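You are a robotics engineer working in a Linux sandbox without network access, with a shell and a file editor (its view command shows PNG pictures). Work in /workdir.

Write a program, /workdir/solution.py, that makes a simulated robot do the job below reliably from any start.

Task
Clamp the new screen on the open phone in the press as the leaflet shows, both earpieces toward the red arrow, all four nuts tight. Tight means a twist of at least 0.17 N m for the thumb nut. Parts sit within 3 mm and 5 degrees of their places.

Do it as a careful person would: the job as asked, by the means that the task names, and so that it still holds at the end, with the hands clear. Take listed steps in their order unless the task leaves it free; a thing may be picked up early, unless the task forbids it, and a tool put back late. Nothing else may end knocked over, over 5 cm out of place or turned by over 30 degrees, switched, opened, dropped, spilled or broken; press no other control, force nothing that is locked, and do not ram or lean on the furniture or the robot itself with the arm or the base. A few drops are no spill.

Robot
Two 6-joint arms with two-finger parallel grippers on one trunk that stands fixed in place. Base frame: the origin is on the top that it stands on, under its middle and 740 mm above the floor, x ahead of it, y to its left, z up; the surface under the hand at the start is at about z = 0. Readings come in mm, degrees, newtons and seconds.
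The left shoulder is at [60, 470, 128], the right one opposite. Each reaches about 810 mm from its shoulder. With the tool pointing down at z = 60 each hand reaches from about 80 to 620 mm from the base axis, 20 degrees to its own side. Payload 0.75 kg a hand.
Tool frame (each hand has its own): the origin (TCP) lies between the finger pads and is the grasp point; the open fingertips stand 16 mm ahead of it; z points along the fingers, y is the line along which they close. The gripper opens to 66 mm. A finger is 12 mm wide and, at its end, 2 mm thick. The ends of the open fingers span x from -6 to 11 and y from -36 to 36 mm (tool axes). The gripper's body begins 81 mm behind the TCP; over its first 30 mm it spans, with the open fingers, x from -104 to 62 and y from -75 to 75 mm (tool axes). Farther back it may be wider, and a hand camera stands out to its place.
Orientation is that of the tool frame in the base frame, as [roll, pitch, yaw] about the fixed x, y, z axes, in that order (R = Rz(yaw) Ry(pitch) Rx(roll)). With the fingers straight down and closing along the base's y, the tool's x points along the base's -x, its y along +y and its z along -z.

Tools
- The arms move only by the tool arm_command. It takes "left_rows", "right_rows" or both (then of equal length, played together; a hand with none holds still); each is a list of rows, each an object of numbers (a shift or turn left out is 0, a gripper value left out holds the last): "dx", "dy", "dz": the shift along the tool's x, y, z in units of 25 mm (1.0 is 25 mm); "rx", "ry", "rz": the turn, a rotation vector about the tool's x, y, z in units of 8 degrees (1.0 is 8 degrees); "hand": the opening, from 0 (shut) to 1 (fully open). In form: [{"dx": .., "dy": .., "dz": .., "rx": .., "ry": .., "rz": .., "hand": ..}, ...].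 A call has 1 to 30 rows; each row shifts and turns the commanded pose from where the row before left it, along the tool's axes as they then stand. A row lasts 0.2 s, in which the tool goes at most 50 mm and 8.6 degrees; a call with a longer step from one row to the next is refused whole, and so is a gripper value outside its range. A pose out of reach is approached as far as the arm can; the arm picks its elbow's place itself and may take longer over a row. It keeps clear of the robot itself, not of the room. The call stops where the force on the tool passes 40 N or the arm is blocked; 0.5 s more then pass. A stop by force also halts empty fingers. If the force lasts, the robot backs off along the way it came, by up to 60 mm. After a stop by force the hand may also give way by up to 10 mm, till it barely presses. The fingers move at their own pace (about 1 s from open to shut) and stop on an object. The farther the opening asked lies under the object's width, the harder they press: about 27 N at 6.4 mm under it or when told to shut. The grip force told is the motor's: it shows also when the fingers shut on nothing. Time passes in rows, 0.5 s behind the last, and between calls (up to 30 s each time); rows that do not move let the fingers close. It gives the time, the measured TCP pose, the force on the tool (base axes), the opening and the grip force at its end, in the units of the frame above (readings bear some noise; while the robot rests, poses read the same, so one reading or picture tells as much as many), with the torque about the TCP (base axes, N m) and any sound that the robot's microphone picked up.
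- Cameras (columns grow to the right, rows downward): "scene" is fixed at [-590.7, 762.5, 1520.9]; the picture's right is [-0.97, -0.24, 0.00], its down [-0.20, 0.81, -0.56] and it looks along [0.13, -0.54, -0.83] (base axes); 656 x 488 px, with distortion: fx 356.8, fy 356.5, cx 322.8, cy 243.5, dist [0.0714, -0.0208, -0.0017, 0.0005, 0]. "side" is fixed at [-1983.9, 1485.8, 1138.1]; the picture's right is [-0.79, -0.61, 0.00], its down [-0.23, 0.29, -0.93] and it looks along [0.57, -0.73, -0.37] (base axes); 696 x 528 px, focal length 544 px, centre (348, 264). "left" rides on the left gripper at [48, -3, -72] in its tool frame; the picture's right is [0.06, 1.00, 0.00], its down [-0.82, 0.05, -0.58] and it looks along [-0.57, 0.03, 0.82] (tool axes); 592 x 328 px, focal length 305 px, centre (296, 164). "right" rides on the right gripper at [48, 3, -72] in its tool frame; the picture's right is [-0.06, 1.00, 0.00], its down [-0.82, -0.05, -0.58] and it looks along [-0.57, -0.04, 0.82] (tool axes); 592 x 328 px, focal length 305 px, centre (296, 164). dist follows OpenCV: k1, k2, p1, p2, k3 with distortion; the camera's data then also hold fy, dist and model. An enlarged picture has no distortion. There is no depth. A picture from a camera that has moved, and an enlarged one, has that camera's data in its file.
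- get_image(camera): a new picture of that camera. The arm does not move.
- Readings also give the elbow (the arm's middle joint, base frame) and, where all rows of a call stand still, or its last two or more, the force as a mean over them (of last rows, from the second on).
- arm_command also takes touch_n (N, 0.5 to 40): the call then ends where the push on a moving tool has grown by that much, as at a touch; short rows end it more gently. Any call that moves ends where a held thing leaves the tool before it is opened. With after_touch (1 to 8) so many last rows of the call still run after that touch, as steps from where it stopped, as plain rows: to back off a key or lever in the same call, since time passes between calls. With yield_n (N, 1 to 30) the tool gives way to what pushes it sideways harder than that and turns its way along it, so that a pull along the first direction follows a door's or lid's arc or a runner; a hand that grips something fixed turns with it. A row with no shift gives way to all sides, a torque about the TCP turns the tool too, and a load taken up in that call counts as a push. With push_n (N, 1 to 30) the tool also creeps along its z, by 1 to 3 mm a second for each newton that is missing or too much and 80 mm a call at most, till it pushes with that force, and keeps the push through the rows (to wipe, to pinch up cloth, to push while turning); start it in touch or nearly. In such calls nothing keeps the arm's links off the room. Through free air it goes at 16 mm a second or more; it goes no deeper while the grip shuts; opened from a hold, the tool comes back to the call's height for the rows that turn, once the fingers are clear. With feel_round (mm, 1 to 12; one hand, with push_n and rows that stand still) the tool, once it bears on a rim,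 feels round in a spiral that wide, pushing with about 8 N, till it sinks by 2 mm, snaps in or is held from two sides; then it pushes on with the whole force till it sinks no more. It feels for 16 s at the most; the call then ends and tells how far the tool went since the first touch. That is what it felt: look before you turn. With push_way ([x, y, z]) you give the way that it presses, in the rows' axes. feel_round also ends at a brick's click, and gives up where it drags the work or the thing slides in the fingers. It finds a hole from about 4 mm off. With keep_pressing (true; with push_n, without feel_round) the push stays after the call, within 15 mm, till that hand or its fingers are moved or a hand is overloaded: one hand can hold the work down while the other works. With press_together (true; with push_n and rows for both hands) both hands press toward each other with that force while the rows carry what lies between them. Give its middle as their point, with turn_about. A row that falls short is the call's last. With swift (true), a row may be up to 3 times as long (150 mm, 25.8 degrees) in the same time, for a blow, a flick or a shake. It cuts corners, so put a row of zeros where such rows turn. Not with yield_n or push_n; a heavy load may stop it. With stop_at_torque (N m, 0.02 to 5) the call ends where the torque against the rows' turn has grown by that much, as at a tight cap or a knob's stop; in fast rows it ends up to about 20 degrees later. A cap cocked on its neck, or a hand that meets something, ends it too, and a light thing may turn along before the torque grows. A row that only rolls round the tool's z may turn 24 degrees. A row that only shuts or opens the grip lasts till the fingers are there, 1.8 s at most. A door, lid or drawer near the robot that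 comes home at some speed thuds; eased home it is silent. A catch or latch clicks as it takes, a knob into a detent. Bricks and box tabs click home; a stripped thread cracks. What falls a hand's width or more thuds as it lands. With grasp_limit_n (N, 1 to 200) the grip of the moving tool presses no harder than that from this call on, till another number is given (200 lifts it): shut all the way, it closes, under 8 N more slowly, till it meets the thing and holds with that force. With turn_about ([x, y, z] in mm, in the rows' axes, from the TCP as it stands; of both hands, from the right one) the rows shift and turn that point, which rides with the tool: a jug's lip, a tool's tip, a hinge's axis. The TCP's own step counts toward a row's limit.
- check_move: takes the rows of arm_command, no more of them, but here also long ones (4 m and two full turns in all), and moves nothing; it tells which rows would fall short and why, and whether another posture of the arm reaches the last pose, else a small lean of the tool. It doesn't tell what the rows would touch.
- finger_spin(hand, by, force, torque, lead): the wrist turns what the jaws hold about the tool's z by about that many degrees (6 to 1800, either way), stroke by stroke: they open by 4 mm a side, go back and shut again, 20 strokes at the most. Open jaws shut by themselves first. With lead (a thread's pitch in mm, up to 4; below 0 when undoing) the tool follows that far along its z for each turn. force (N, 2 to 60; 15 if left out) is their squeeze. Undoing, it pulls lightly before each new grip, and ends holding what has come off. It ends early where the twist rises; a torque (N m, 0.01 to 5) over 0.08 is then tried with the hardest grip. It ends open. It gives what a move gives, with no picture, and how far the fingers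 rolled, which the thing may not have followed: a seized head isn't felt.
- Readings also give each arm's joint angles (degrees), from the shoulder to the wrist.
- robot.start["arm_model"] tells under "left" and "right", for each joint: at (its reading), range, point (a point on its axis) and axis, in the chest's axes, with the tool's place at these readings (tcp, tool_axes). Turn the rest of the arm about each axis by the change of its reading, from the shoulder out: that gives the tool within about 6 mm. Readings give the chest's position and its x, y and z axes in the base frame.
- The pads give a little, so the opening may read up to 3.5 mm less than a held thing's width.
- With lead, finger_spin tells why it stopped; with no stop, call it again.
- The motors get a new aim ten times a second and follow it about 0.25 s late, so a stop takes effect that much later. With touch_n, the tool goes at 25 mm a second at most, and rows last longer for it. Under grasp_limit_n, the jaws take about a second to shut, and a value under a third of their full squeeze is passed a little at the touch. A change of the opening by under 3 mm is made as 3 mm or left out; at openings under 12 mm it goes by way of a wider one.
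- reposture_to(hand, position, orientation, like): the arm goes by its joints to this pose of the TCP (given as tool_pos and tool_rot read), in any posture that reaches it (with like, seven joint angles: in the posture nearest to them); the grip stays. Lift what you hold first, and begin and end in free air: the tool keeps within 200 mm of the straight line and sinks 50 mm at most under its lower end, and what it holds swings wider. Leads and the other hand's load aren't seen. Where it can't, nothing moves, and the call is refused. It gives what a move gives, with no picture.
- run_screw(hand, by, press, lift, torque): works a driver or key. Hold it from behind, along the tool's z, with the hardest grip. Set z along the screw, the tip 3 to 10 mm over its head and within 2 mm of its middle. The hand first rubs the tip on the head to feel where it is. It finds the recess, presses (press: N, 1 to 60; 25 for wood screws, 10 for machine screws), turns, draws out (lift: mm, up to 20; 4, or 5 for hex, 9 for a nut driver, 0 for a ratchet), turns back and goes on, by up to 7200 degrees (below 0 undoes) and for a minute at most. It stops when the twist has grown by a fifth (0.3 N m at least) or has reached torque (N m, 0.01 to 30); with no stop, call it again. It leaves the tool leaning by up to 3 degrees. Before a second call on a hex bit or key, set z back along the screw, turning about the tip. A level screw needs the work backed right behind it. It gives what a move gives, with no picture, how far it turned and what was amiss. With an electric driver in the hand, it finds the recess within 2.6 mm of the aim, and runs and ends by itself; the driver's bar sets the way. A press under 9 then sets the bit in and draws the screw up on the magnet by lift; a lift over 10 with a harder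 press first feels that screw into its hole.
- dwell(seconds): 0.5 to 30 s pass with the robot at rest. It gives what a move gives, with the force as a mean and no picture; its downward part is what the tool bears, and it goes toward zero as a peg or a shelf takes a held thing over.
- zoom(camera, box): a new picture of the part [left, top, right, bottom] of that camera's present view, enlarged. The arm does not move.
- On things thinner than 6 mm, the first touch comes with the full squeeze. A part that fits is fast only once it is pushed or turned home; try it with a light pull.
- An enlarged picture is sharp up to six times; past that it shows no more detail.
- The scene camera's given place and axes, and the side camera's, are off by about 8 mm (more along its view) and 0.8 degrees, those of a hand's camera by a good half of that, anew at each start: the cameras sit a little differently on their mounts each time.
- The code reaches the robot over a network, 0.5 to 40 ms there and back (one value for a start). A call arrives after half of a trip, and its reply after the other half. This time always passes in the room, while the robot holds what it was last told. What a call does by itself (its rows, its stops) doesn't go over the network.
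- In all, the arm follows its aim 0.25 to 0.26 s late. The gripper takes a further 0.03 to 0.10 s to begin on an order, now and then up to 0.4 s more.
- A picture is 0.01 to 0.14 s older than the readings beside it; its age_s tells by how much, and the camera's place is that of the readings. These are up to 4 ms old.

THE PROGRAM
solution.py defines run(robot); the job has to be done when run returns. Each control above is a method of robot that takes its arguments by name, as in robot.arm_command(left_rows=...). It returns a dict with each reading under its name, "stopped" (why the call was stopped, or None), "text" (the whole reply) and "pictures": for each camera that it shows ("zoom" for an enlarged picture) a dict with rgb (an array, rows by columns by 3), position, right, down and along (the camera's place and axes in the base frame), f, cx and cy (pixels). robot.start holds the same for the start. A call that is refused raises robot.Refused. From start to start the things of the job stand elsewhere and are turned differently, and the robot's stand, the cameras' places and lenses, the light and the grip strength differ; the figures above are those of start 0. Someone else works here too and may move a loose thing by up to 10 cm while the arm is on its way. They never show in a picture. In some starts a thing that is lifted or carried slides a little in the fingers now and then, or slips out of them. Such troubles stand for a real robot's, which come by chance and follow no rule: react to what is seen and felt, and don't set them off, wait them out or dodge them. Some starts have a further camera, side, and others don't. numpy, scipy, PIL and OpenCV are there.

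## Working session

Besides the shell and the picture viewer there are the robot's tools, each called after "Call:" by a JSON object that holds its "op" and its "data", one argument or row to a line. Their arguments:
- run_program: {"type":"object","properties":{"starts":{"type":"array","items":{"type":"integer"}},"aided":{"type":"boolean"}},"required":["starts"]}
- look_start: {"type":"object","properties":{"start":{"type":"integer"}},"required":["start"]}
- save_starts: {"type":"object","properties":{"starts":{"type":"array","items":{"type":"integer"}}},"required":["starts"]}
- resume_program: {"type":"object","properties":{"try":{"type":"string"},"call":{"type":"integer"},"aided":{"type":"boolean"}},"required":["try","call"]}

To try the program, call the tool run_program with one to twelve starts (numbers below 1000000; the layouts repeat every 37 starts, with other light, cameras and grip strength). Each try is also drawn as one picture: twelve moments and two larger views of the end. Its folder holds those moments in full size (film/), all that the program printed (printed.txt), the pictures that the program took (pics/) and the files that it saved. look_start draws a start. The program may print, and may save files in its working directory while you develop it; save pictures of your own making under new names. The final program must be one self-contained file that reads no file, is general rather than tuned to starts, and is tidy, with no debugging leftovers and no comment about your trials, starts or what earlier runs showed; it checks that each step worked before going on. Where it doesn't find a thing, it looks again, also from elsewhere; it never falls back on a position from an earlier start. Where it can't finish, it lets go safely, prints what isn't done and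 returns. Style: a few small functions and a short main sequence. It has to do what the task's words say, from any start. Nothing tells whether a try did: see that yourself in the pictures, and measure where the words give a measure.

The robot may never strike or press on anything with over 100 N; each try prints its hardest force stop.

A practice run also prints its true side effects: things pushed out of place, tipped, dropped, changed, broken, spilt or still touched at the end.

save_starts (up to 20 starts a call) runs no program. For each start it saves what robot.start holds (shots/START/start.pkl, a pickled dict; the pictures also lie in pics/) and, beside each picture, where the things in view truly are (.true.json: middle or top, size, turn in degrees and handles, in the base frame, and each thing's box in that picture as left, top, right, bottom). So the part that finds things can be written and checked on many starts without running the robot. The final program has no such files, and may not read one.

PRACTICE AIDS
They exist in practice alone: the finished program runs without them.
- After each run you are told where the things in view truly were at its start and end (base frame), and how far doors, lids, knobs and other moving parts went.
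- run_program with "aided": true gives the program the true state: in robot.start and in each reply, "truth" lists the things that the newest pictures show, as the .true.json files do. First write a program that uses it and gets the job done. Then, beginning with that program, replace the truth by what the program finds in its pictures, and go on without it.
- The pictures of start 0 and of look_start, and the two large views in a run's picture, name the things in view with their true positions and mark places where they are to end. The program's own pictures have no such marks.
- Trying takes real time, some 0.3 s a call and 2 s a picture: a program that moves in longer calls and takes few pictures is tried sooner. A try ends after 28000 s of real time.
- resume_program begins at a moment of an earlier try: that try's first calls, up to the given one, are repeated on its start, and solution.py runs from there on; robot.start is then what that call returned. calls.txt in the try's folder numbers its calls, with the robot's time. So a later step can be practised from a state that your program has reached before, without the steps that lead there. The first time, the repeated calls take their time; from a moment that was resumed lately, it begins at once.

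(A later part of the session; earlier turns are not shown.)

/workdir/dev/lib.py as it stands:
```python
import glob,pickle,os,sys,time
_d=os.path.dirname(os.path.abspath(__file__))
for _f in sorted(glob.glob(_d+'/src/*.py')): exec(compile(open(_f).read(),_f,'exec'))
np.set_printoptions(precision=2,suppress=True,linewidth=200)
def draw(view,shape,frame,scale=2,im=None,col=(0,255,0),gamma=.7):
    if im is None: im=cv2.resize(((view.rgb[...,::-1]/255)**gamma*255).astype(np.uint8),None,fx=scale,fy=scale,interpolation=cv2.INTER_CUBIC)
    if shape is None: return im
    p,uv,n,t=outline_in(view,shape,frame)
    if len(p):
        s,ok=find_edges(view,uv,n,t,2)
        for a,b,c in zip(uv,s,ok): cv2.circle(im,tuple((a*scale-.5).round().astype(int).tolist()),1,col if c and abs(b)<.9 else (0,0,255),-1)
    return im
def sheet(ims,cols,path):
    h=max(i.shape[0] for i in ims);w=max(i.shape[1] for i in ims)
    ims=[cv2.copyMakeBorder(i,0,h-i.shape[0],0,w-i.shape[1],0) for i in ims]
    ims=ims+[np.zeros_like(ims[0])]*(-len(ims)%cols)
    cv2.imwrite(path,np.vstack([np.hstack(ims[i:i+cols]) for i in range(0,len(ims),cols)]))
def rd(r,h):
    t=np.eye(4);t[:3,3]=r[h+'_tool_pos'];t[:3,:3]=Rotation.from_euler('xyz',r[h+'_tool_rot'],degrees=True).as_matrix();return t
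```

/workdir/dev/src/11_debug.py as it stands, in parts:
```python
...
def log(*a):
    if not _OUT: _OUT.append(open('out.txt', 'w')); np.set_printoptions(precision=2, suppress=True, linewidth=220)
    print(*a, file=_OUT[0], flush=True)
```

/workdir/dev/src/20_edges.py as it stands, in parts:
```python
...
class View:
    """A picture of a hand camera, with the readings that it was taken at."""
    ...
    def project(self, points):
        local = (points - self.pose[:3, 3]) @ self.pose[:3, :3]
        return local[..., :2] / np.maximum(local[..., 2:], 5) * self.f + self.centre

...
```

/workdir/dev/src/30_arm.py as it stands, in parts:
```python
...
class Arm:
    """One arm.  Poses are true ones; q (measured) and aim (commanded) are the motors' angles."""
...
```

```bash
cd /workdir/dev && cat src/20_edges.py src/30_arm.py
```

```text
# ---------------------------------------------------------------- fitting shapes to pictures

class View:
    """A picture of a hand camera, with the readings that it was taken at."""

    def __init__(self, arm, picture):
        self.arm, self.q, self.opening = arm, arm.q, arm.opening
        self.rgb = picture['rgb'].astype(np.float32)
        self.f, self.centre = picture['f'], np.array([picture['cx'], picture['cy']])
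        self.size = np.array(self.rgb.shape[1::-1])
        self.place()

    def place(self):
        """Set the camera's pose by the arm's present calibration, and mask the fingers."""
        self.tool = self.arm.tool_at(self.q)
        self.pose = self.tool @ self.arm.mount
        self.free = np.ones(self.rgb.shape[:2], np.uint8)
        for side in (1, -1):
            self.hide(apply(self.tool, (FINGER_HULL + [0, self.opening / 2, 0]) * [1, side, 1]))

    def hide(self, corners):
        hull = cv2.convexHull(self.project(corners).round().astype(np.int32))
        cv2.fillConvexPoly(self.free, hull, 0)
        cv2.polylines(self.free, [hull], True, 0, 5)

    def project(self, points):
        local = (points - self.pose[:3, 3]) @ self.pose[:3, :3]
        return local[..., :2] / np.maximum(local[..., 2:], 5) * self.f + self.centre

    def shows(self, pixels):
        at = np.clip(pixels, 3, self.size - 4)
        return (at == pixels).all(-1) & (self.free[at[..., 1].astype(int), at[..., 0].astype(int)] > 0)


def sample(image, pixels):
    grid = (pixels - .5).astype(np.float32)
    return cv2.remap(image, grid[..., 0], grid[..., 1], cv2.INTER_LINEAR, borderMode=cv2.BORDER_REPLICATE)


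def outline_in(view, shape, frame):
    """Where a shape's edges should show: points, pixels, outward normals and colour steps."""
    points, tangents, outward, tints = np.split(shape(apply(inv(frame), view.pose[:3, 3])), 4, 1)
    pixels, ahead, outside = (view.project(apply(frame, points + .1 * d)) for d in (0, tangents, outward))
    normals = unit(ahead - pixels)[:, ::-1] * [1, -1]
    normals *= np.sign(((outside - pixels) * normals).sum(1, keepdims=True))
    seen = view.shows(pixels)
    return points[seen], pixels[seen], normals[seen], tints[seen]


def edge_strength(view, pixels, normals, tints, reach):
    """Colour profiles across the expected edges, and how well each step in them matches."""
    steps = np.arange(-reach, reach + .01, .5)
    across = pixels[:, None] + steps[:, None] * normals[:, None]
    along = normals[:, None, ::-1] * [1, -1]
    profile = sum(sample(view.rgb, across + k * along) for k in (-1.2, 0, 1.2)) / 3
    slope = gaussian_filter1d(profile, 1.6, axis=1, order=1, mode='nearest') * 2
    signed = (slope * tints[:, None]).sum(2)
    strength = np.where(tints.any(1, keepdims=True), signed, norm(slope, axis=2) / 1.7)
    return steps, profile, slope, strength / np.sqrt(profile.mean(2) / 100 + .2)


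def find_edges(view, pixels, normals, tints, reach):
    """For each expected edge: how far along its normal it lies, and whether one was found."""
    steps, profile, slope, strength = edge_strength(view, pixels, normals, tints, reach + 2)
    peaks = (strength >= np.roll(strength, 1, 1)) & (strength >= np.roll(strength, -1, 1))
    best = (np.sqrt(np.maximum(strength, 0)) * peaks * np.exp(-(steps / reach) ** 2)).argmax(1)
    each = np.arange(len(best))
    light = ((profile / 255) ** GAMMA * slope[each, best][:, None]).sum(2)  # blur is even only in linear light
    rise = gaussian_filter1d(light, 1.6, axis=1, order=1, mode='nearest')
    top = np.where(abs(np.arange(len(steps)) - best[:, None]) <= 2, rise, -np.inf).argmax(1).clip(1, len(steps) - 2)
    a, b, c = (rise[each, top + k] for k in (-1, 0, 1))
    shift = steps[top] + .5 * np.clip(.5 * (a - c) / np.minimum(a - 2 * b + c, -1e-9), -1, 1)
    return shift, strength[each, best] > FAINTEST_EDGE


class Fit:
    """A shape's pose fitted to its edges in some views, starting from a guess.

    doubt is the guess's spread along and about the shape's own axes.
    """

    def __init__(self, shape, guess, views, doubt, reaches=(6, 4, 2.5, 2)):
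        self.pose, self.match, self.count = guess, 0, 0
        prior = np.diag(1 / np.asarray(doubt, float) ** 2)
        self.information = prior
        for reach in reaches:
            rows = np.vstack([self.equations(shape, view, reach) for view in views])
            if len(rows) < 12:
                return
            slopes, shifts, found = rows[:, :6], rows[:, 6], rows[:, 7]
            moved, step = twist(inv(guess) @ self.pose), np.zeros(6)
            for width in reach * np.array([.7, .5, .35, .25, .2]):
                weights = found / (1 + ((shifts - slopes @ step) / width) ** 2) ** 2 / (EDGE_NOISE * reach / 2) ** 2
                self.information = slopes.T @ (slopes * weights[:, None]) + prior
                step = np.linalg.solve(self.information, slopes.T @ (weights * shifts) - prior @ moved)
            self.pose = self.pose @ pose(step[:3], step[3:])
        self.count = (found * (abs(shifts - slopes @ step) < .9)).sum()
        self.match = self.count / len(rows)

    def equations(self, shape, view, reach):
        points, pixels, normals, tints = outline_in(view, shape, self.pose)
        if not len(points):
            return np.zeros((0, 8))
        nudged = [view.project(apply(self.pose @ pose(d[:3], d[3:]), points)) for d in np.eye(6) * .01]
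        slopes = ((np.array(nudged) - pixels) * normals).sum(2).T * 100
        return np.c_[(slopes, *find_edges(view, pixels, normals, tints, reach))]

    def spread(self):
        return np.sqrt(np.diag(inv(self.information)))


def best_shift(shape, guess, views, spans, steps):
    """The pose that lays a shape on the strongest edges, out of a grid around a guess."""
    axes = [np.arange(-span, span + 1e-6, step) for span, step in zip(spans, steps)]
    grid = np.stack(np.meshgrid(*axes), -1).reshape(-1, 6)
    score = np.zeros(len(grid))
    for view in views:
        points, pixels, normals, tints = outline_in(view, shape, guess)
        if len(points):
            nudged = [view.project(apply(guess @ pose(d[:3], d[3:]), points)) for d in np.eye(6) * .01]
            shifts = grid @ ((np.array(nudged) - pixels) * normals).sum(2) * 100
            reach = min(np.ceil(abs(shifts).max()) + 2, 60)
            strength = np.clip(edge_strength(view, pixels, normals, tints, reach)[3], 0, 4 * FAINTEST_EDGE)
            strength = gaussian_filter1d(strength, 2, axis=1)
            at = np.clip(2 * (shifts + reach) + .5, 0, 4 * reach).astype(int)
            score += strength[np.arange(len(points)), at].sum(1)
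    best = grid[score.argmax()]
    return guess @ pose(best[:3], best[3:])


# ---------------------------------------------------------------- moving an arm

DOWN = pose(turn=(0, 180, 0))
FULL_OPENING, STRAIGHTEST_ELBOW = 66, 27


def tool_pose(readings, side):
    turn = Rotation.from_euler('xyz', readings[side + '_tool_rot'], degrees=True)
    return pose(readings[side + '_tool_pos'], turn.as_rotvec(degrees=True))


def camera_pose(picture):
    turn = Rotation.from_matrix(np.transpose([picture['right'], picture['down'], picture['along']]))
    return pose(picture['position'], turn.as_rotvec(degrees=True))


class Arm:
    """One arm.  Poses are true ones; q (measured) and aim (commanded) are the motors' angles."""

    def __init__(self, robot, side):
        start = robot.start
        self.robot, self.side = robot, side
        self.links = Linkage(start['arm_model'][side], np.array(start['chest position']))
        self.stated_mount = inv(tool_pose(start, side)) @ camera_pose(start['pictures'][side])
        self.mount, self.offsets, self.shift = self.stated_mount, np.zeros(6), np.zeros(3)
        self.read(start)
        self.aim, self.way, self.aim_known = self.q, np.zeros(6), False
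        self.trim = np.zeros((3, 6))  # learnt correction of the aim, by the way that a joint moves

    def read(self, reply):
        self.reply = reply
        self.q = self.links.inverse(tool_pose(reply, self.side))
        self.opening = reply[self.side + '_opening']

    def tool_at(self, q):
        return pose(self.shift) @ self.links.forward(q + self.offsets)

    def joints_for(self, tool):
        return self.links.inverse(pose(-self.shift) @ tool) - self.offsets

    @property
    def tool(self):
        return self.tool_at(self.q)

    def reaches(self, tool):
        q = self.joints_for(tool)
        low, high = self.links.limits
        straight = np.minimum(q[..., 2], q[..., 2] + self.offsets[2]) < STRAIGHTEST_ELBOW
        return ((q > low + 8) & (q < high - 8)).all(-1) & ~straight & (q[..., 4] > 15) & (abs(q[..., 3]) < 80)

    def aim_for(self, q, way):
        """The aim that brings the joints to q against their sag and friction, going this way."""
        lever = (2 * self.links.upper * np.sin(np.radians(q[1] + self.links.crank))
                 + 1.3 * self.links.fore * np.sin(np.radians(q[1] + q[2])))
        sag = np.array([0, -.1 - .00175 * lever, -.28, 0, -.1, .1])
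        play = np.array([.14, .62 + .00085 * abs(lever), .5, .17, .22, .25])
        return q + sag + way * play + self.trim[way.astype(int), np.arange(6)]

    def sync(self):
        """Make the commanded pose known again.  Only in free air."""
        aim = self.aim_for(self.q, np.zeros(6))
        goal = self.links.forward(aim)
        turn = Rotation.from_matrix(goal[:3, :3]).as_euler('xyz', degrees=True)
        self.read(self.robot.reposture_to(hand=self.side, position=goal[:3, 3].tolist(), orientation=turn.tolist(),
                                          like=list(self.reply[self.side + '_joint angles'])))
        self.aim, self.aim_known = aim, True

    def send(self, aims, opening=None):
        """Play aims as rows, in as many as their steps need; False if the robot stopped."""
        fine = [self.aim]
        for aim in aims:
            step = twist(inv(self.links.forward(fine[-1])) @ self.links.forward(aim))
            fine += list(np.linspace(fine[-1], aim, 2 + int(max(norm(step[:3]) / 46, norm(step[3:]) / 8.2)))[1:])
        frames = self.links.forward(np.array(fine))
        steps = [twist(inv(a) @ b) / [25, 25, 25, 8, 8, 8] for a, b in zip(frames, frames[1:])]
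        rows = [dict(zip(('dx', 'dy', 'dz', 'rx', 'ry', 'rz'), step.tolist())) for step in steps]
        if opening is not None:
            rows[0]['hand'] = float(np.clip(opening / FULL_OPENING, 0, 1))
        for first in range(0, len(rows), 30):
            self.read(self.robot.arm_command(**{self.side + '_rows': rows[first:first + 30]}))
            if self.reply['stopped'] or 'short' in self.reply['text']:
                log('STOP', self.reply['text'])
                self.aim, self.aim_known = self.q, False
                return False
        self.aim = fine[-1]
        return True

    def follow(self, path, opening=None):
        """Take the joints through a list of angles."""
        aims, before, self.way = [], self.q, np.zeros(6)
        for q in path:
            self.way = np.where(abs(q - before) > .04, np.sign(q - before), self.way)
            aims.append(self.aim_for(q, self.way))
            before = q
        return self.send(aims, opening)

    def rest(self):
        """Let the arm come to rest where it is, with no joint on the point of slipping."""
        self.follow([self.q])

    def glide(self, goal, pace=40, opening=None):
        """Move to a pose, by pace mm a row, never lower than the straight way."""
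        start, end = self.tool, self.joints_for(goal)
        count = 1 + int(max(norm(goal[:3, 3] - start[:3, 3]) / pace, abs(end - self.q).max() / 30))
        frames = self.tool_at(np.linspace(self.q, end, count + 1)[1:])
        line = np.linspace(start[:3, 3], goal[:3, 3], count + 1)[1:]
        if apart(start, goal) < 80:
            frames[:, :3, 3] = line
        else:
            frames[:, 2, 3] = np.maximum(frames[:, 2, 3], line[:, 2])
        return self.follow(self.joints_for(frames), opening)

    def settle(self, goal, sideways=.5, height=1., point=np.zeros(3), tries=10):
        """Correct until a point of the tool is where the goal puts it."""
        wanted, place = self.joints_for(goal), apply(goal, point)
        for _ in range(tries):
            miss = place - apply(self.tool, point)
            close = abs(wanted - self.q) < [9, .45, .45, .4, 9, .4]
            if close.all() and norm(miss[:2]) < sideways and abs(miss[2]) < height:
                return True
            target = np.where(close, self.q, wanted)
            at = [apply(self.tool_at(target + nudge), point) for nudge in np.eye(7, 6) * .1]
            joints = [0, 4] if close[1:3].all() and abs(miss[2]) < height else [0, 4, 1]
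            slopes = (np.array(at)[joints] - at[6]).T[:len(joints)] * 10
            target[joints] += np.linalg.solve(slopes, (place - at[6])[:len(joints)])
            if not self.follow([target, target]):
                return False
            self.trim[self.way.astype(int), np.arange(6)] += .35 * np.clip(target - self.q, -.4, .4) * abs(self.way)
            self.trim = np.clip(self.trim, -.7, .7)
        return False

    def look(self):
        self.rest()
        return View(self, self.robot.get_image(camera=self.side)['pictures'][self.side])

    def zoom(self, view, points):
        """An enlarged picture of the part of a view that shows these points."""
        pixels = view.project(points)
        half = view.size / 2 * np.clip((np.ptp(pixels, axis=0) / view.size).max(), 1 / 5, 1)
        middle = np.clip((pixels.min(0) + pixels.max(0)) / 2, half, view.size - half)
        box = [int(round(edge)) for edge in np.r_[middle - half, middle + half]]
        return View(self, self.robot.zoom(camera=self.side, box=box)['pictures']['zoom'])
```

```bash
cd /workdir/dev && cat src/40_calibrate.py e3.py; ls /workdir /workdir/runs /workdir/shots 2>/dev/null
```

```text
# ---------------------------------------------------------------- calibration

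def sight(shape, guess, view, doubt, reaches):
    """A shape's pose as one view's camera sees it, and the weights for errors against that."""
    fit = Fit(shape, guess, [view], doubt, reaches)
    spread = inv(fit.information) + np.diag([.15, .15, .15, .04, .04, .04]) ** 2
    return fit, (view, inv(view.pose) @ fit.pose, np.linalg.cholesky(inv(spread)).T)


def sight_press(view, press, rough=False):
    """The sighting of the press in a view, or None."""
    doubt = (30, 30, 20, 5, 5, 5)
    if rough:
        press = best_shift(press_shape, press, [view], (24, 24, 0, 0, 0, 6), (3, 3, 1, 1, 1, 3))
    fit, sighting = sight(press_shape, press, view, doubt, (16, 11, 7, 4.5, 3, 2) if rough else (7, 4.5, 3, 2))
    return sighting if fit.match > .75 and fit.count > 70 else None


def sight_fingers(views):
    """The sighting of the open fingers, which stand still while the rest blurs in the views' mean."""
    first = views[0]
    light = np.mean([(view.rgb / 255) ** GAMMA for view in views], 0)
    mean = View(first.arm, dict(rgb=light ** (1 / GAMMA) * 255, f=first.f, cx=first.centre[0], cy=first.centre[1]))
    mean.free[:] = 1
    shape = finger_shape(np.mean([view.opening for view in views]))
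    guess = best_shift(shape, mean.tool, [mean], (15, 15, 14, 0, 0, 0), (1, 1, 2, 1, 1, 1))
    fit, sighting = sight(shape, guess, mean, (20, 20, 20, 1, 1, 1), (6, 4, 2.5, 2))
    return sighting if fit.match > .7 else None


def calibrate(press, sightings, fingers):
    """Fit the arms' joint offsets and camera mounts to their sightings; returns the press's pose."""
    arms = list(sightings)
    doubt = np.r_[30, 30, 10, [1.2, 1.2, 1.2, 4, 4, 4, 5, 5, 5, .5, .5, .5, 1, 1, 1] * len(arms)]

    def adopt(x):
        for arm, part in zip(arms, x[3:].reshape(-1, 15)):
            arm.offsets, arm.mount, arm.shift = part[:6], pose(part[6:9], part[9:12]) @ arm.stated_mount, part[12:]
        return flat(*press[:2, 3] + x[:2], PRESS_TOP, yaw_of(press) + x[2])

    def errors(x):
        at, result = adopt(x), [x / doubt]
        for arm in arms:
            views, seen, weights = zip(*sightings[arm])
            misses = inv(arm.tool_at(np.array([view.q for view in views])) @ arm.mount @ np.array(seen)) @ at
            misses = np.c_[misses[:, :3, 3], Rotation.from_matrix(misses[:, :3, :3]).as_rotvec(degrees=True)]
            result.append((np.array(weights) @ misses[..., None]).ravel())
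            if fingers.get(arm):
                result.append(fingers[arm][2] @ twist(inv(arm.mount @ fingers[arm][1])))
        return np.concatenate(result)

    best = least_squares(errors, np.zeros(len(doubt)), x_scale=doubt)
    best = least_squares(errors, best.x, x_scale=doubt, loss='soft_l1', f_scale=2)
    log('calibration', best.x, 'cost', best.cost, len(best.fun))
    return adopt(best.x)


def vantage(arm, point, yaw, pitch, roll, distance):
    """The tool's pose with a point at a distance from the camera, in the free middle of its picture."""
    tool = flat(yaw=yaw) @ DOWN @ pose(turn=(roll, pitch, 0))
    return pose(point - apply(tool @ arm.mount, distance * unit(np.array([0, -.2, 1])))) @ tool


def bearing(arm, point):
    x, y = point[:2] - arm.links.shoulder[:2]
    return np.degrees(np.arctan2(y, x))


def calibration_poses(arm, press, count=9):
    """Poses that look at the press, as unlike each other as the arm can reach."""
    point = press[:3, 3]
    cases = np.array(list(itertools.product(range(-120, 121, 20), (-20, 0, 20), (-18, 0, 18), (175, 230))))
    poses = np.array([vantage(arm, point, bearing(arm, point) + yaw, *rest) for yaw, *rest in cases])
    x, y, z = poses[:, :3, 3].T
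    good = arm.reaches(poses) & arm.reaches(raised(poses, 15)) & (z > 105) & (x < point[0] + 90) & (x > 165)
    cases, poses = cases[good] / [40, 20, 18, 70], poses[good]
    chosen = [norm(cases - [0, 0, 0, 2.5], axis=1).argmin()]
    while len(chosen) < count:
        chosen.append(norm(cases[:, None] - cases[chosen], axis=2).min(1).argmax())
    return poses[sorted(chosen)]

def truth_pose(t):
    return flat(t['centre'][0],t['centre'][1],t['centre'][2]+t['size'][2]/2,t['yaw'])
def pack(v): return dict(side=v.arm.side,q=v.q,opening=v.opening,rgb=v.rgb.astype(np.uint8),f=v.f,cx=v.centre[0],cy=v.centre[1])
def run(robot):
    T=robot.start['truth'];c=np.array([t for t in T if t['name']=='new screen'][0]['centre'])*[1,1,0]+[-43,-219,16]
    press=flat(*c,90);arms=[Arm(robot,s) for s in('right','left')];S={};F={};sv=[];cv=[];cl=[]
    for a in arms:a.sync()
    home={a:flat(250,sg*330,240)@DOWN for a,sg in zip(arms,(-1,1))}
    for a in arms:a.glide(home[a])
    for a,sg in zip(arms,(-1,1)):
        vs=[];p=np.array([270,-270 if sg<0 else 190,240])
        for yaw in (150,90,30,-30,-90,-150):
            a.glide(flat(*p,bearing(a,p)-sg*yaw)@DOWN);vs.append(a.look())
        sv+=vs;S[a]=[]
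        P=calibration_poses(a,press)
        for g in P[::-sg]:
            a.glide(g);v=a.look();vs.append(v);cv.append(v);s=sight_press(v,press,True);log(a.side,g[:3,3],twist(inv(g)@a.tool),s is not None)
            if s:S[a].append(s)
        F[a]=sight_fingers(vs);log('fingers',F[a] is not None,a.reply['clock'])
        a.glide(raised(a.tool,30));a.glide(home[a])
    press=calibrate(press,S,F);log(twist(press),c)
    last=None
    for t in T:
        if t['name']=='leaflet' or (t['name']=='guide pin' and last and last[0]=='guide pin' and len(cl)%2):continue
        P=truth_pose(t);best=None
        for a in arms:
            for pitch in(0,12,-12,25,-25):
                for yaw in ((0,180) if t['size'][0]!=t['size'][1] else range(0,360,30)):
                    y=yaw_of(P)+yaw+(90 if t['name']=='clamp bar' else 0)
                    g=flat(*P[:3,3],y)@DOWN@pose(turn=(0,pitch,0))@flat(z=-75)
                    cost=abs(pitch)+abs((y-bearing(a,P[:3,3])+180)%360-180)*.05+norm(P[:3,3]-a.links.shoulder)*.02
                    if a.reaches(g) and norm(g[:2,3])>150 and norm(g[:2,3]-a.links.shoulder[:2])>160 and(best is None or cost<best[0]):best=(cost,a,g)
        if not best:log('no way',t);continue
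        _,a,g=best
        if last and last[1] is not a: b=last[1];b.glide(raised(b.tool,50));b.glide(home[b])
        elif last: a.glide(raised(a.tool,35))
        a.glide(raised(g,20) if a.reaches(raised(g,20)) else g);t0=a.reply['clock'];a.glide(g,15);e=twist(inv(g)@a.tool);ok=a.settle(g);log(t['name'],a.side,e,'->',twist(inv(g)@a.tool),ok,round(a.reply['clock']-t0,1),a.reply[a.side+'_contact_force'])
        v=a.look();r=max(t['size'][:2])/2+14;z=a.zoom(v,apply(P,np.array([[x,y,zz] for x in(-r,r) for y in(-r,r) for zz in(0,-t['size'][2])]))) if r<30 else None
        cl.append((t,pack(v),pack(z) if z else None));last=(t['name'],a)
    for a in arms:log(a.trim)
    pickle.dump(dict(start={k:(v if k!='pictures' else {c:{x:y for x,y in p.items() if x!='rgb'} for c,p in v.items()}) for k,v in robot.start.items()},sv=[pack(v) for v in sv],cv=[pack(v) for v in cv],cl=cl,press=press,
        cal={a.side:(a.offsets,a.mount,a.shift) for a in arms}),open('log.pkl','wb'))
/workdir:
__pycache__
dev
mont.py
pics
runs
shots
solution.py
start0

/workdir/runs:
002_start0
003_start0
004_start1
005_start0
005_start17
005_start4
005_start9
006_start0
007_start6
008_start6
009_start0
009_start13
009_start17
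009_start3
009_start4
009_start9
010_start3
010_start4
011_start3
011_start4
011_start6
012_start0
012_start13
012_start3
013_start3
013_start4

/workdir/shots:
0
1
10
11
12
13
14
15
16
17
18
19
2
3
4
5
6
7
8
9
```

View /workdir/start0/pics/000_scene.png

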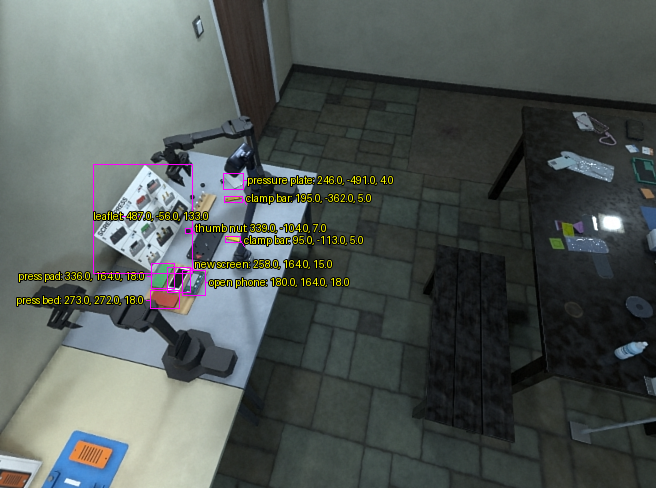

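```bash
cd /workdir; rm dev/cal009*.pkl dev/press_fit*.pkl; cat runs/012_start0/out.txt; ls runs/012_start0 runs/012_start0/pics | head -100; ls shots/0 shots/0/*; cat dev/e4.py
```

```text
right [185.49 -85.15 155.72] [-0.58 -1.01  0.92  0.09 -0.38  0.65] True
right [178.97  -2.17 147.2 ] [-1.57  0.57  0.24  0.    0.    0.33] True
right [223.86 -55.36 106.98] [-2.74  0.05 -0.28  0.03 -0.8   0.2 ] True
right [ 177.25 -102.29  148.82] [-1.37 -1.2  -0.05  0.3  -0.16  0.49] True
right [196.78 -96.27 154.81] [-1.21 -0.75  0.91  0.1  -0.2   0.11] True
right [ 300.36 -100.2   125.42] [ 1.8  -1.22 -0.4   0.2   0.21  0.5 ] False
right [176.11 -81.62 154.14] [ 0.53  0.66 -0.77 -0.33 -0.65  0.45] True
right [ 294.75 -112.57  123.83] [ 2.62  2.18  1.11 -0.42  0.55  0.2 ] False
right [203.64 -14.37 155.72] [-1.58 -0.37  0.65  0.36 -0.42  0.15] True
fingers True 52.3
left [188.43 -23.5  155.87] [0.74 0.31 0.25 0.02 0.07 0.06] True
left [224.01 -56.29 106.82] [-1.34  0.94  4.85 -0.25  0.   -0.13] True
left [180.48  -6.15 148.98] [ 0.45  1.72  0.47 -0.4  -0.08  0.09] True
left [198.78 -12.88 154.65] [ 0.37 -0.29  2.05 -0.3  -0.3  -0.24] True
left [169.49 -39.7  153.68] [-1.7  -2.59  2.61  0.24 -0.15  0.28] True
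left [283.71  12.3  125.6 ] [ 1.09  0.06  1.25 -0.61  0.19  0.07] True
left [206.1  -56.87 106.82] [-2.5  -1.76  4.22  0.28 -0.2   0.34] True
left [275.29  23.03 123.41] [ 1.32 -0.88  0.12  0.11  0.66  0.71] True
left [222.17  -7.52 153.68] [-1.78 -0.52  0.14 -0.06 -0.16  0.28] True
fingers True 107.1
calibration [ 2.7   0.04  0.07 -1.05 -0.21  0.2   3.39 -0.05 -2.56  2.1  -5.47 -5.01  0.6  -0.53  0.06  0.01 -1.85 -0.16  0.83 -0.21  0.14 -1.92  0.51 -0.54  1.    1.09  2.15 -0.22  0.56  0.2  -0.01  1.85 -2.08] cost 25.967712583945175 141
[217.7  -54.96  16.     0.     0.    90.07] [215. -55.  16.]
press bed left [ 1.85  0.28  1.37 -0.23  0.17  0.14] -> [-0.18 -0.08  0.5   0.19 -0.43  0.44] True 5.5 [-0.3, 1.8, 2.0]
open phone left [ 1.8  -0.47  0.95 -0.04  0.15 -0.01] -> [-0.11 -0.04  0.93  0.06  0.05  0.09] True 9.2 [2.7, -6.5, -3.5]
new screen left [ 2.05 -0.5   1.1   0.28  0.29  0.22] -> [-0.1  -0.04  0.83 -0.21 -0.4   0.1 ] True 2.8 [3.1, -4.5, 1.4]
press pad left [ 1.63 -1.45  0.87  0.21  0.2   0.16] -> [ 0.18 -0.22  1.   -0.29 -0.1   0.05] True 2.8 [8.1, -8.8, -2.4]
pressure plate right [ 0.71 -0.15  0.19 -0.01 -0.17  0.02] -> [ 0.05  0.06  0.82  0.1  -0.38 -0.26] True 5.6 [4.3, -1.6, -0.2]
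guide pin right [ 1.24 -0.36  0.5   0.14  0.25 -0.12] -> [-0.19 -0.4  -0.03 -0.13 -0.24  0.5 ] True 6.4 [2.6, 1.2, -3.1]
guide pin right [ 1.9  -0.5   0.36  0.03  0.09  0.15] -> [-0.1  -0.47 -0.8   0.15 -0.62 -0.32] True 8.3 [0.5, -0.8, -2.5]
clamp bar right [-0.72 -1.22  0.59  0.35 -0.31  0.3 ] -> [-0.01  0.5   0.05 -0.38 -0.04  0.39] True 4.8 [0.9, 3.0, -2.1]
clamp bar right [ 0.64 -0.19 -0.23  0.23  0.2   0.11] -> [ 0.15 -0.43  0.35  0.13  0.18  0.12] True 3.7 [1.9, 0.5, -0.1]
thumb nut right [ 0.97 -1.72  0.9   0.07  0.29  0.22] -> [-0.14  0.27 -0.   -0.1  -0.32  0.15] True 2.8 [7.0, 10.0, -3.8]
thumb nut right [-0.15 -1.76  0.49  0.    0.11  0.56] -> [ 0.04 -0.28  0.87 -0.1   0.2   0.16] True 2.8 [0.9, -1.2, 0.2]
thumb nut right [ 0.02 -1.44 -1.07  0.12 -0.11  0.08] -> [-0.13 -0.06  0.32  0.11  0.1  -0.02] True 1.9 [-4.5, -3.5, 1.4]
thumb nut right [ 0.59 -0.87 -1.08 -0.14  0.15  0.51] -> [ 0.25 -0.05  0.31 -0.13  0.15  0.33] True 2.8 [-3.0, 0.4, -3.0]
[[ 0.    0.    0.    0.    0.    0.  ]
 [ 0.33 -0.01  0.   -0.01  0.1   0.04]
 [ 0.16  0.15  0.    0.   -0.    0.03]]
[[ 0.    0.    0.    0.    0.    0.  ]
 [ 0.13 -0.01  0.    0.    0.32  0.03]
 [ 0.03  0.15 -0.25  0.    0.22 -0.06]]
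runs/012_start0:
calls.txt
film
film.png
log.pkl
out.txt
pics
printed.txt
solution.py

runs/012_start0/pics:
000_left.json
000_left.png
000_right.json
000_right.png
000_scene.json
000_scene.png
000_side.json
000_side.png
008_right.json
008_right.png
011_right.json
011_right.png
015_right.json
015_right.png
018_right.json
018_right.png
022_right.json
022_right.png
025_right.json
025_right.png
029_right.json
029_right.png
032_right.json
032_right.png
036_right.json
036_right.png
039_right.json
039_right.png
043_right.json
043_right.png
046_right.json
046_right.png
050_right.json
050_right.png
053_right.json
053_right.png
057_right.json
057_right.png
064_left.json
064_left.png
067_left.json
067_left.png
071_left.json
071_left.png
074_left.json
074_left.png
078_left.json
078_left.png
081_left.json
081_left.png
085_left.json
085_left.png
088_left.json
088_left.png
092_left.json
092_left.png
095_left.json
095_left.png
099_left.json
099_left.png
102_left.json
102_left.png
106_left.json
106_left.png
109_left.json
109_left.png
113_left.json
113_left.png
126_left.json
126_left.png
142_left.json
142_left.png
149_left.json
149_left.png
157_left.json
157_left.png
170_right.json
170_right.png
182_right.json
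182_right.png
183_zoom.json
183_zoom.png
197_right.json
197_right.png
198_zoom.json
198_zoom.png
208_right.json
208_right.png
217_right.json
shots/0/start.pkl

shots/0:
pics
start.pkl

shots/0/pics:
000_left.json
000_left.png
000_left.true.json
000_right.json
000_right.png
000_right.true.json
000_scene.json
000_scene.png
000_scene.true.json
000_side.json
000_side.png
000_side.true.json

def run(robot):
    a=Arm(robot,'right');rng=np.random.default_rng(1);L=[];a.sync()
    P=flat(300,-60,130,60);a.glide(P@DOWN);a.sync()
    S=np.array([1,1,-1,1,1,1.])
    for mode in range(6):
      for k in range(20):
        G=P@flat(*rng.normal(0,1.2,3))@DOWN;t=a.joints_for(G);p=a.q
        if mode==0: a.follow([t-S*1.2,t-S*1.2,t])
        if mode==1: a.follow([t-S*.6,t-S*.6,t-S*.3,t])
        if mode==2: u=a.joints_for(raised(G,12));a.follow([u,u,t])
        if mode==3: u=a.joints_for(raised(G,12));a.follow([u,u,t*.5+u*.5,t*.8+u*.2,t,t])
        if mode==4:
            aim=a.aim_for(t,S);mid=a.aim_for(t,0*S);a.send([a.aim_for(t-S*.6,-S)]*2+[mid,aim,aim,mid])
        if mode==5:
            aim=a.aim_for(t,S);a.send([a.aim_for(t-S*.6,-S)]*2+[aim-[0,0,0,0,0,2],aim,aim+[0,0,0,0,0,2],aim])
        L.append((mode,G,t,p,a.aim,a.q,a.tool,a.way))
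    pickle.dump(L,open('log.pkl','wb'))
```

```bash
cd /workdir/dev; cat >> lib.py <<'EOF'
class FakeRobot:
    def __init__(s,start): s.start=start
def load(path):
    D=pickle.load(open(path,'rb'));r=FakeRobot(D['start']);A={}
    for s in('left','right'):
        a=A[s]=Arm(r,s)
        if 'cal' in D: a.offsets,a.mount,a.shift=D['cal'][s]
    def un(p):
        if p is None:return None
        a=A[p['side']];a.q=p['q'];a.opening=p['opening'];return View(a,p)
    return D,A,un
EOF
cat > b1.py <<'EOF'
from lib import *
import sys
for st in (0,3,13):
    D,A,un=load(f'../runs/012_start{st}/log.pkl')
    ims=[]
    for t,v,z in D['cl']:
        if z is None: ims.append(draw(un(v),None,None,1))
    sheet(ims,3,f'../pics/cl{st}.png')
    ims=[draw(un(z),None,None,.7) for t,v,z in D['cl'] if z is not None]
    print([ (t['name'],z['rgb'].shape,z['f']) for t,v,z in D['cl'] if z is not None])
    sheet(ims,3,f'../pics/cz{st}.png')
EOF
python b1.py
```

```text
[('guide pin', (328, 592, 3), 855.8), ('guide pin', (328, 592, 3), 852.4), ('thumb nut', (328, 592, 3), 674.3), ('thumb nut', (328, 592, 3), 676.5), ('thumb nut', (328, 592, 3), 841.4), ('thumb nut', (328, 592, 3), 841.4)]
[('guide pin', (328, 592, 3), 775.6), ('guide pin', (328, 592, 3), 806.7), ('thumb nut', (328, 592, 3), 785.7), ('thumb nut', (328, 592, 3), 775.6), ('thumb nut', (328, 592, 3), 612.6), ('thumb nut', (328, 592, 3), 637.7)]
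[('guide pin', (328, 592, 3), 840.5), ('guide pin', (328, 592, 3), 840.5), ('thumb nut', (328, 592, 3), 637.7), ('thumb nut', (328, 592, 3), 661.9), ('thumb nut', (328, 592, 3), 661.9)]
```

View /workdir/pics/cl0.png

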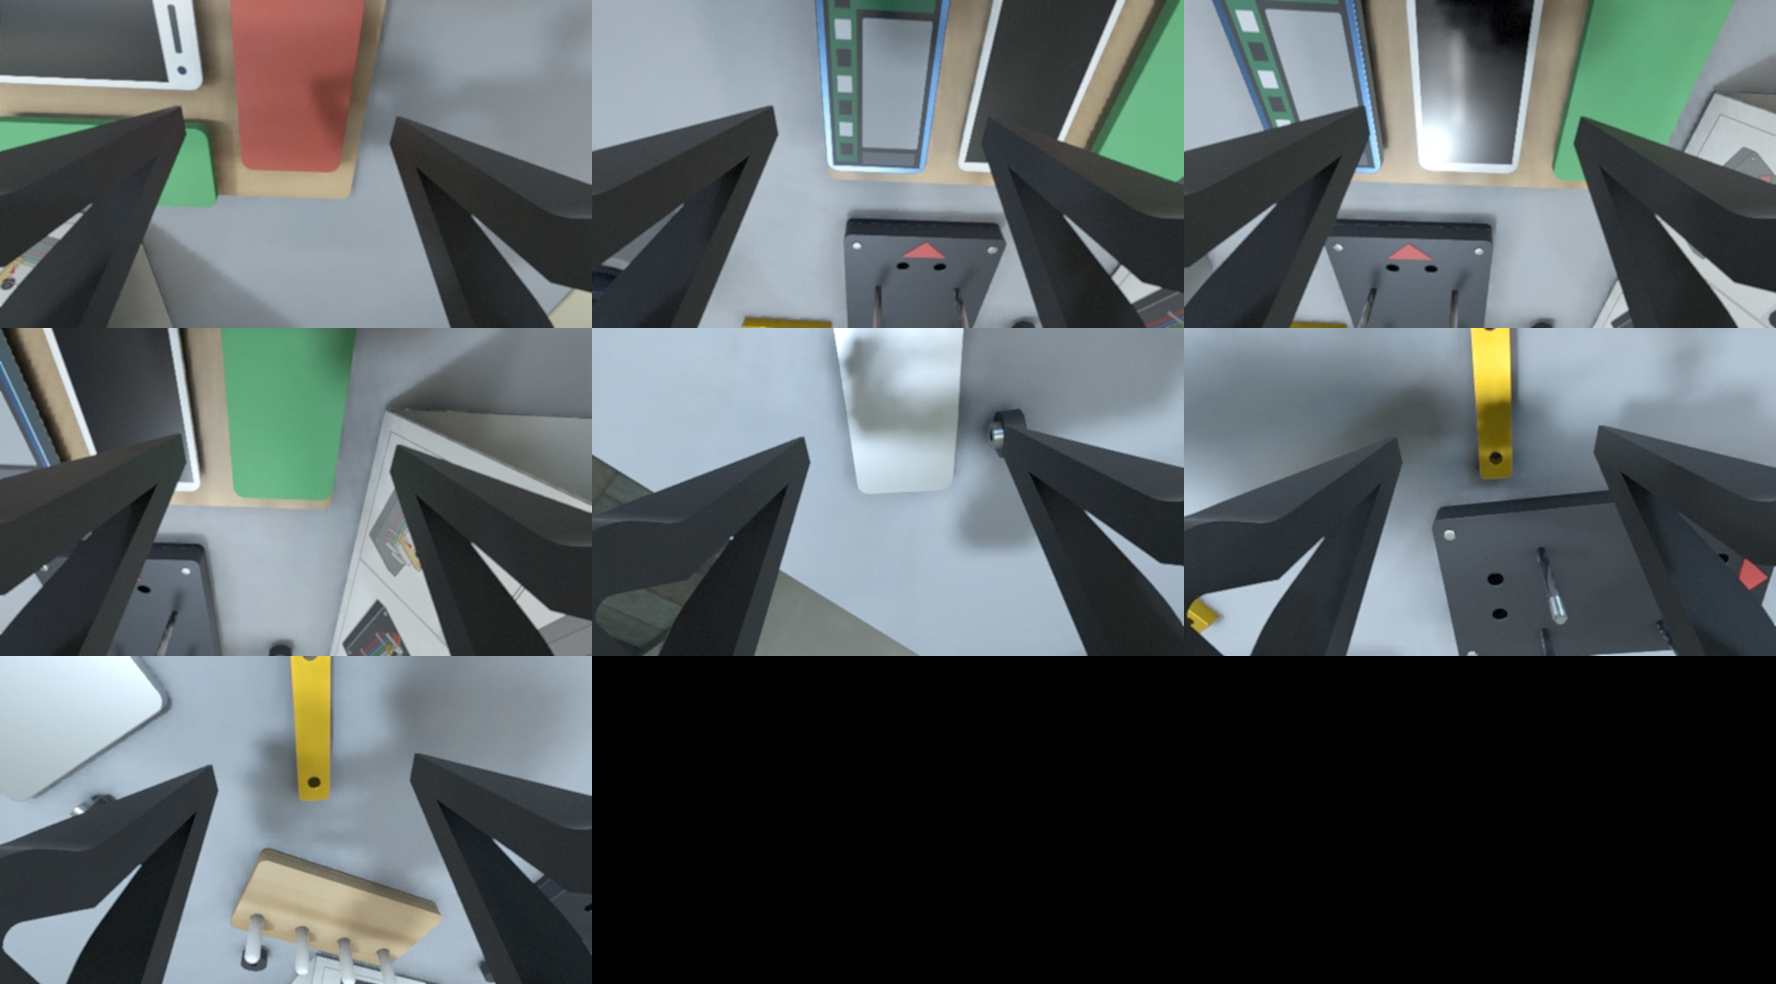

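View /workdir/pics/cz13.png

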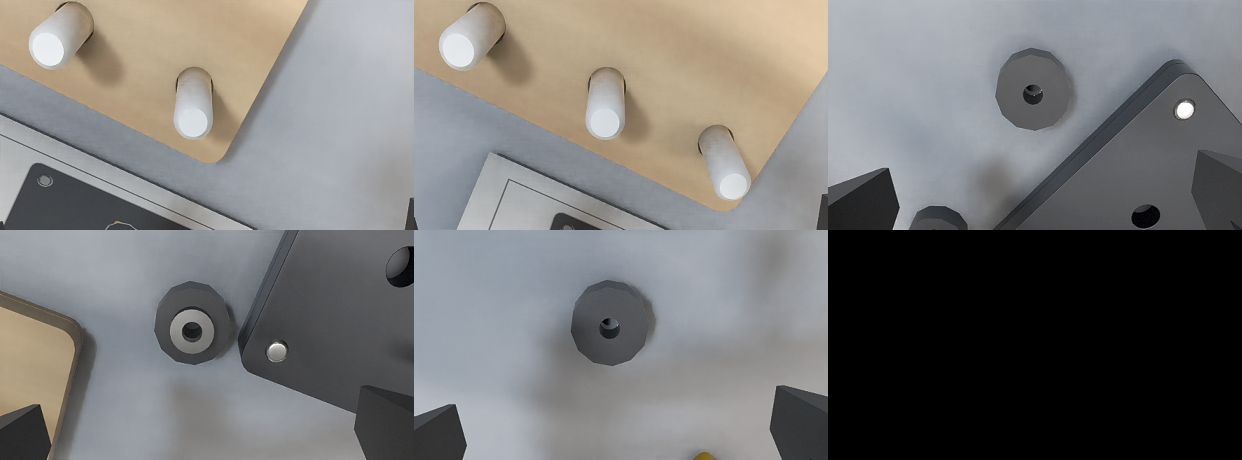

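```bash
cd /workdir/dev; cat > b2.py <<'EOF'
from lib import *
ims=[]
for st in (0,3,13):
    D,A,un=load(f'../runs/012_start{st}/log.pkl')
    for t,v,z in D['cl']:
        if z is None: continue
        if t['name']=='guide pin' and st==13: continue
        z=un(z);c=z.project(np.array(t['centre'],float))
        print(st,t)
        im=cv2.getRectSubPix(z.rgb,(200,200),tuple(c))[...,::-1]
        ims.append(cv2.resize(((im/255)**.7*255).astype(np.uint8),None,fx=1.6,fy=1.6,interpolation=cv2.INTER_CUBIC))
sheet(ims,5,'../pics/a.png')
EOF
python b2.py
```

```text
0 {'name': 'guide pin', 'centre': [348.0, -224.0, 26.0], 'size': [10.0, 10.0, 44.0], 'yaw': 90.0, 'tilt': 0, 'foot_top_z': [4.0, 48.0]}
0 {'name': 'guide pin', 'centre': [348.0, -262.0, 26.0], 'size': [10.0, 10.0, 44.0], 'yaw': 90.0, 'tilt': 0, 'foot_top_z': [4.0, 48.0]}
0 {'name': 'thumb nut', 'centre': [339.0, -104.0, 7.0], 'size': [25.0, 25.0, 14.0], 'yaw': 98.0, 'tilt': 0, 'foot_top_z': [0.0, 14.0]}
0 {'name': 'thumb nut', 'centre': [297.0, -463.0, 12.0], 'size': [25.0, 25.0, 14.0], 'yaw': -33.0, 'tilt': 90, 'foot_top_z': [-5.0, 28.0]}
0 {'name': 'thumb nut', 'centre': [413.0, -319.0, 7.0], 'size': [25.0, 25.0, 14.0], 'yaw': -62.0, 'tilt': 0, 'foot_top_z': [0.0, 14.0]}
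0 {'name': 'thumb nut', 'centre': [393.0, -412.0, 7.0], 'size': [25.0, 25.0, 14.0], 'yaw': 10.0, 'tilt': 0, 'foot_top_z': [0.0, 14.0]}
3 {'name': 'guide pin', 'centre': [498.0, -124.0, 26.0], 'size': [10.0, 10.0, 44.0], 'yaw': 90.0, 'tilt': 0, 'foot_top_z': [4.0, 48.0]}
3 {'name': 'guide pin', 'centre': [498.0, -162.0, 26.0], 'size': [10.0, 10.0, 44.0], 'yaw': 90.0, 'tilt': 0, 'foot_top_z': [4.0, 48.0]}
3 {'name': 'thumb nut', 'centre': [323.0, -220.0, 7.0], 'size': [25.0, 25.0, 14.0], 'yaw': 130.0, 'tilt': 0, 'foot_top_z': [0.0, 14.0]}
3 {'name': 'thumb nut', 'centre': [428.0, -286.0, 7.0], 'size': [25.0, 25.0, 14.0], 'yaw': 32.0, 'tilt': 0, 'foot_top_z': [0.0, 14.0]}
3 {'name': 'thumb nut', 'centre': [480.0, -332.0, 7.0], 'size': [25.0, 25.0, 14.0], 'yaw': -125.0, 'tilt': 0, 'foot_top_z': [0.0, 14.0]}
3 {'name': 'thumb nut', 'centre': [194.0, 54.0, 15.0], 'size': [25.0, 25.0, 14.0], 'yaw': 166.0, 'tilt': 0, 'foot_top_z': [8.0, 22.0]}
13 {'name': 'thumb nut', 'centre': [349.0, -185.0, 7.0], 'size': [25.0, 25.0, 14.0], 'yaw': -104.0, 'tilt': 0, 'foot_top_z': [0.0, 14.0]}
13 {'name': 'thumb nut', 'centre': [424.0, -173.0, 7.0], 'size': [25.0, 25.0, 14.0], 'yaw': 85.0, 'tilt': 180, 'foot_top_z': [0.0, 14.0]}
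13 {'name': 'thumb nut', 'centre': [291.0, -395.0, 7.0], 'size': [25.0, 25.0, 14.0], 'yaw': 81.0, 'tilt': 0, 'foot_top_z': [0.0, 14.0]}
```

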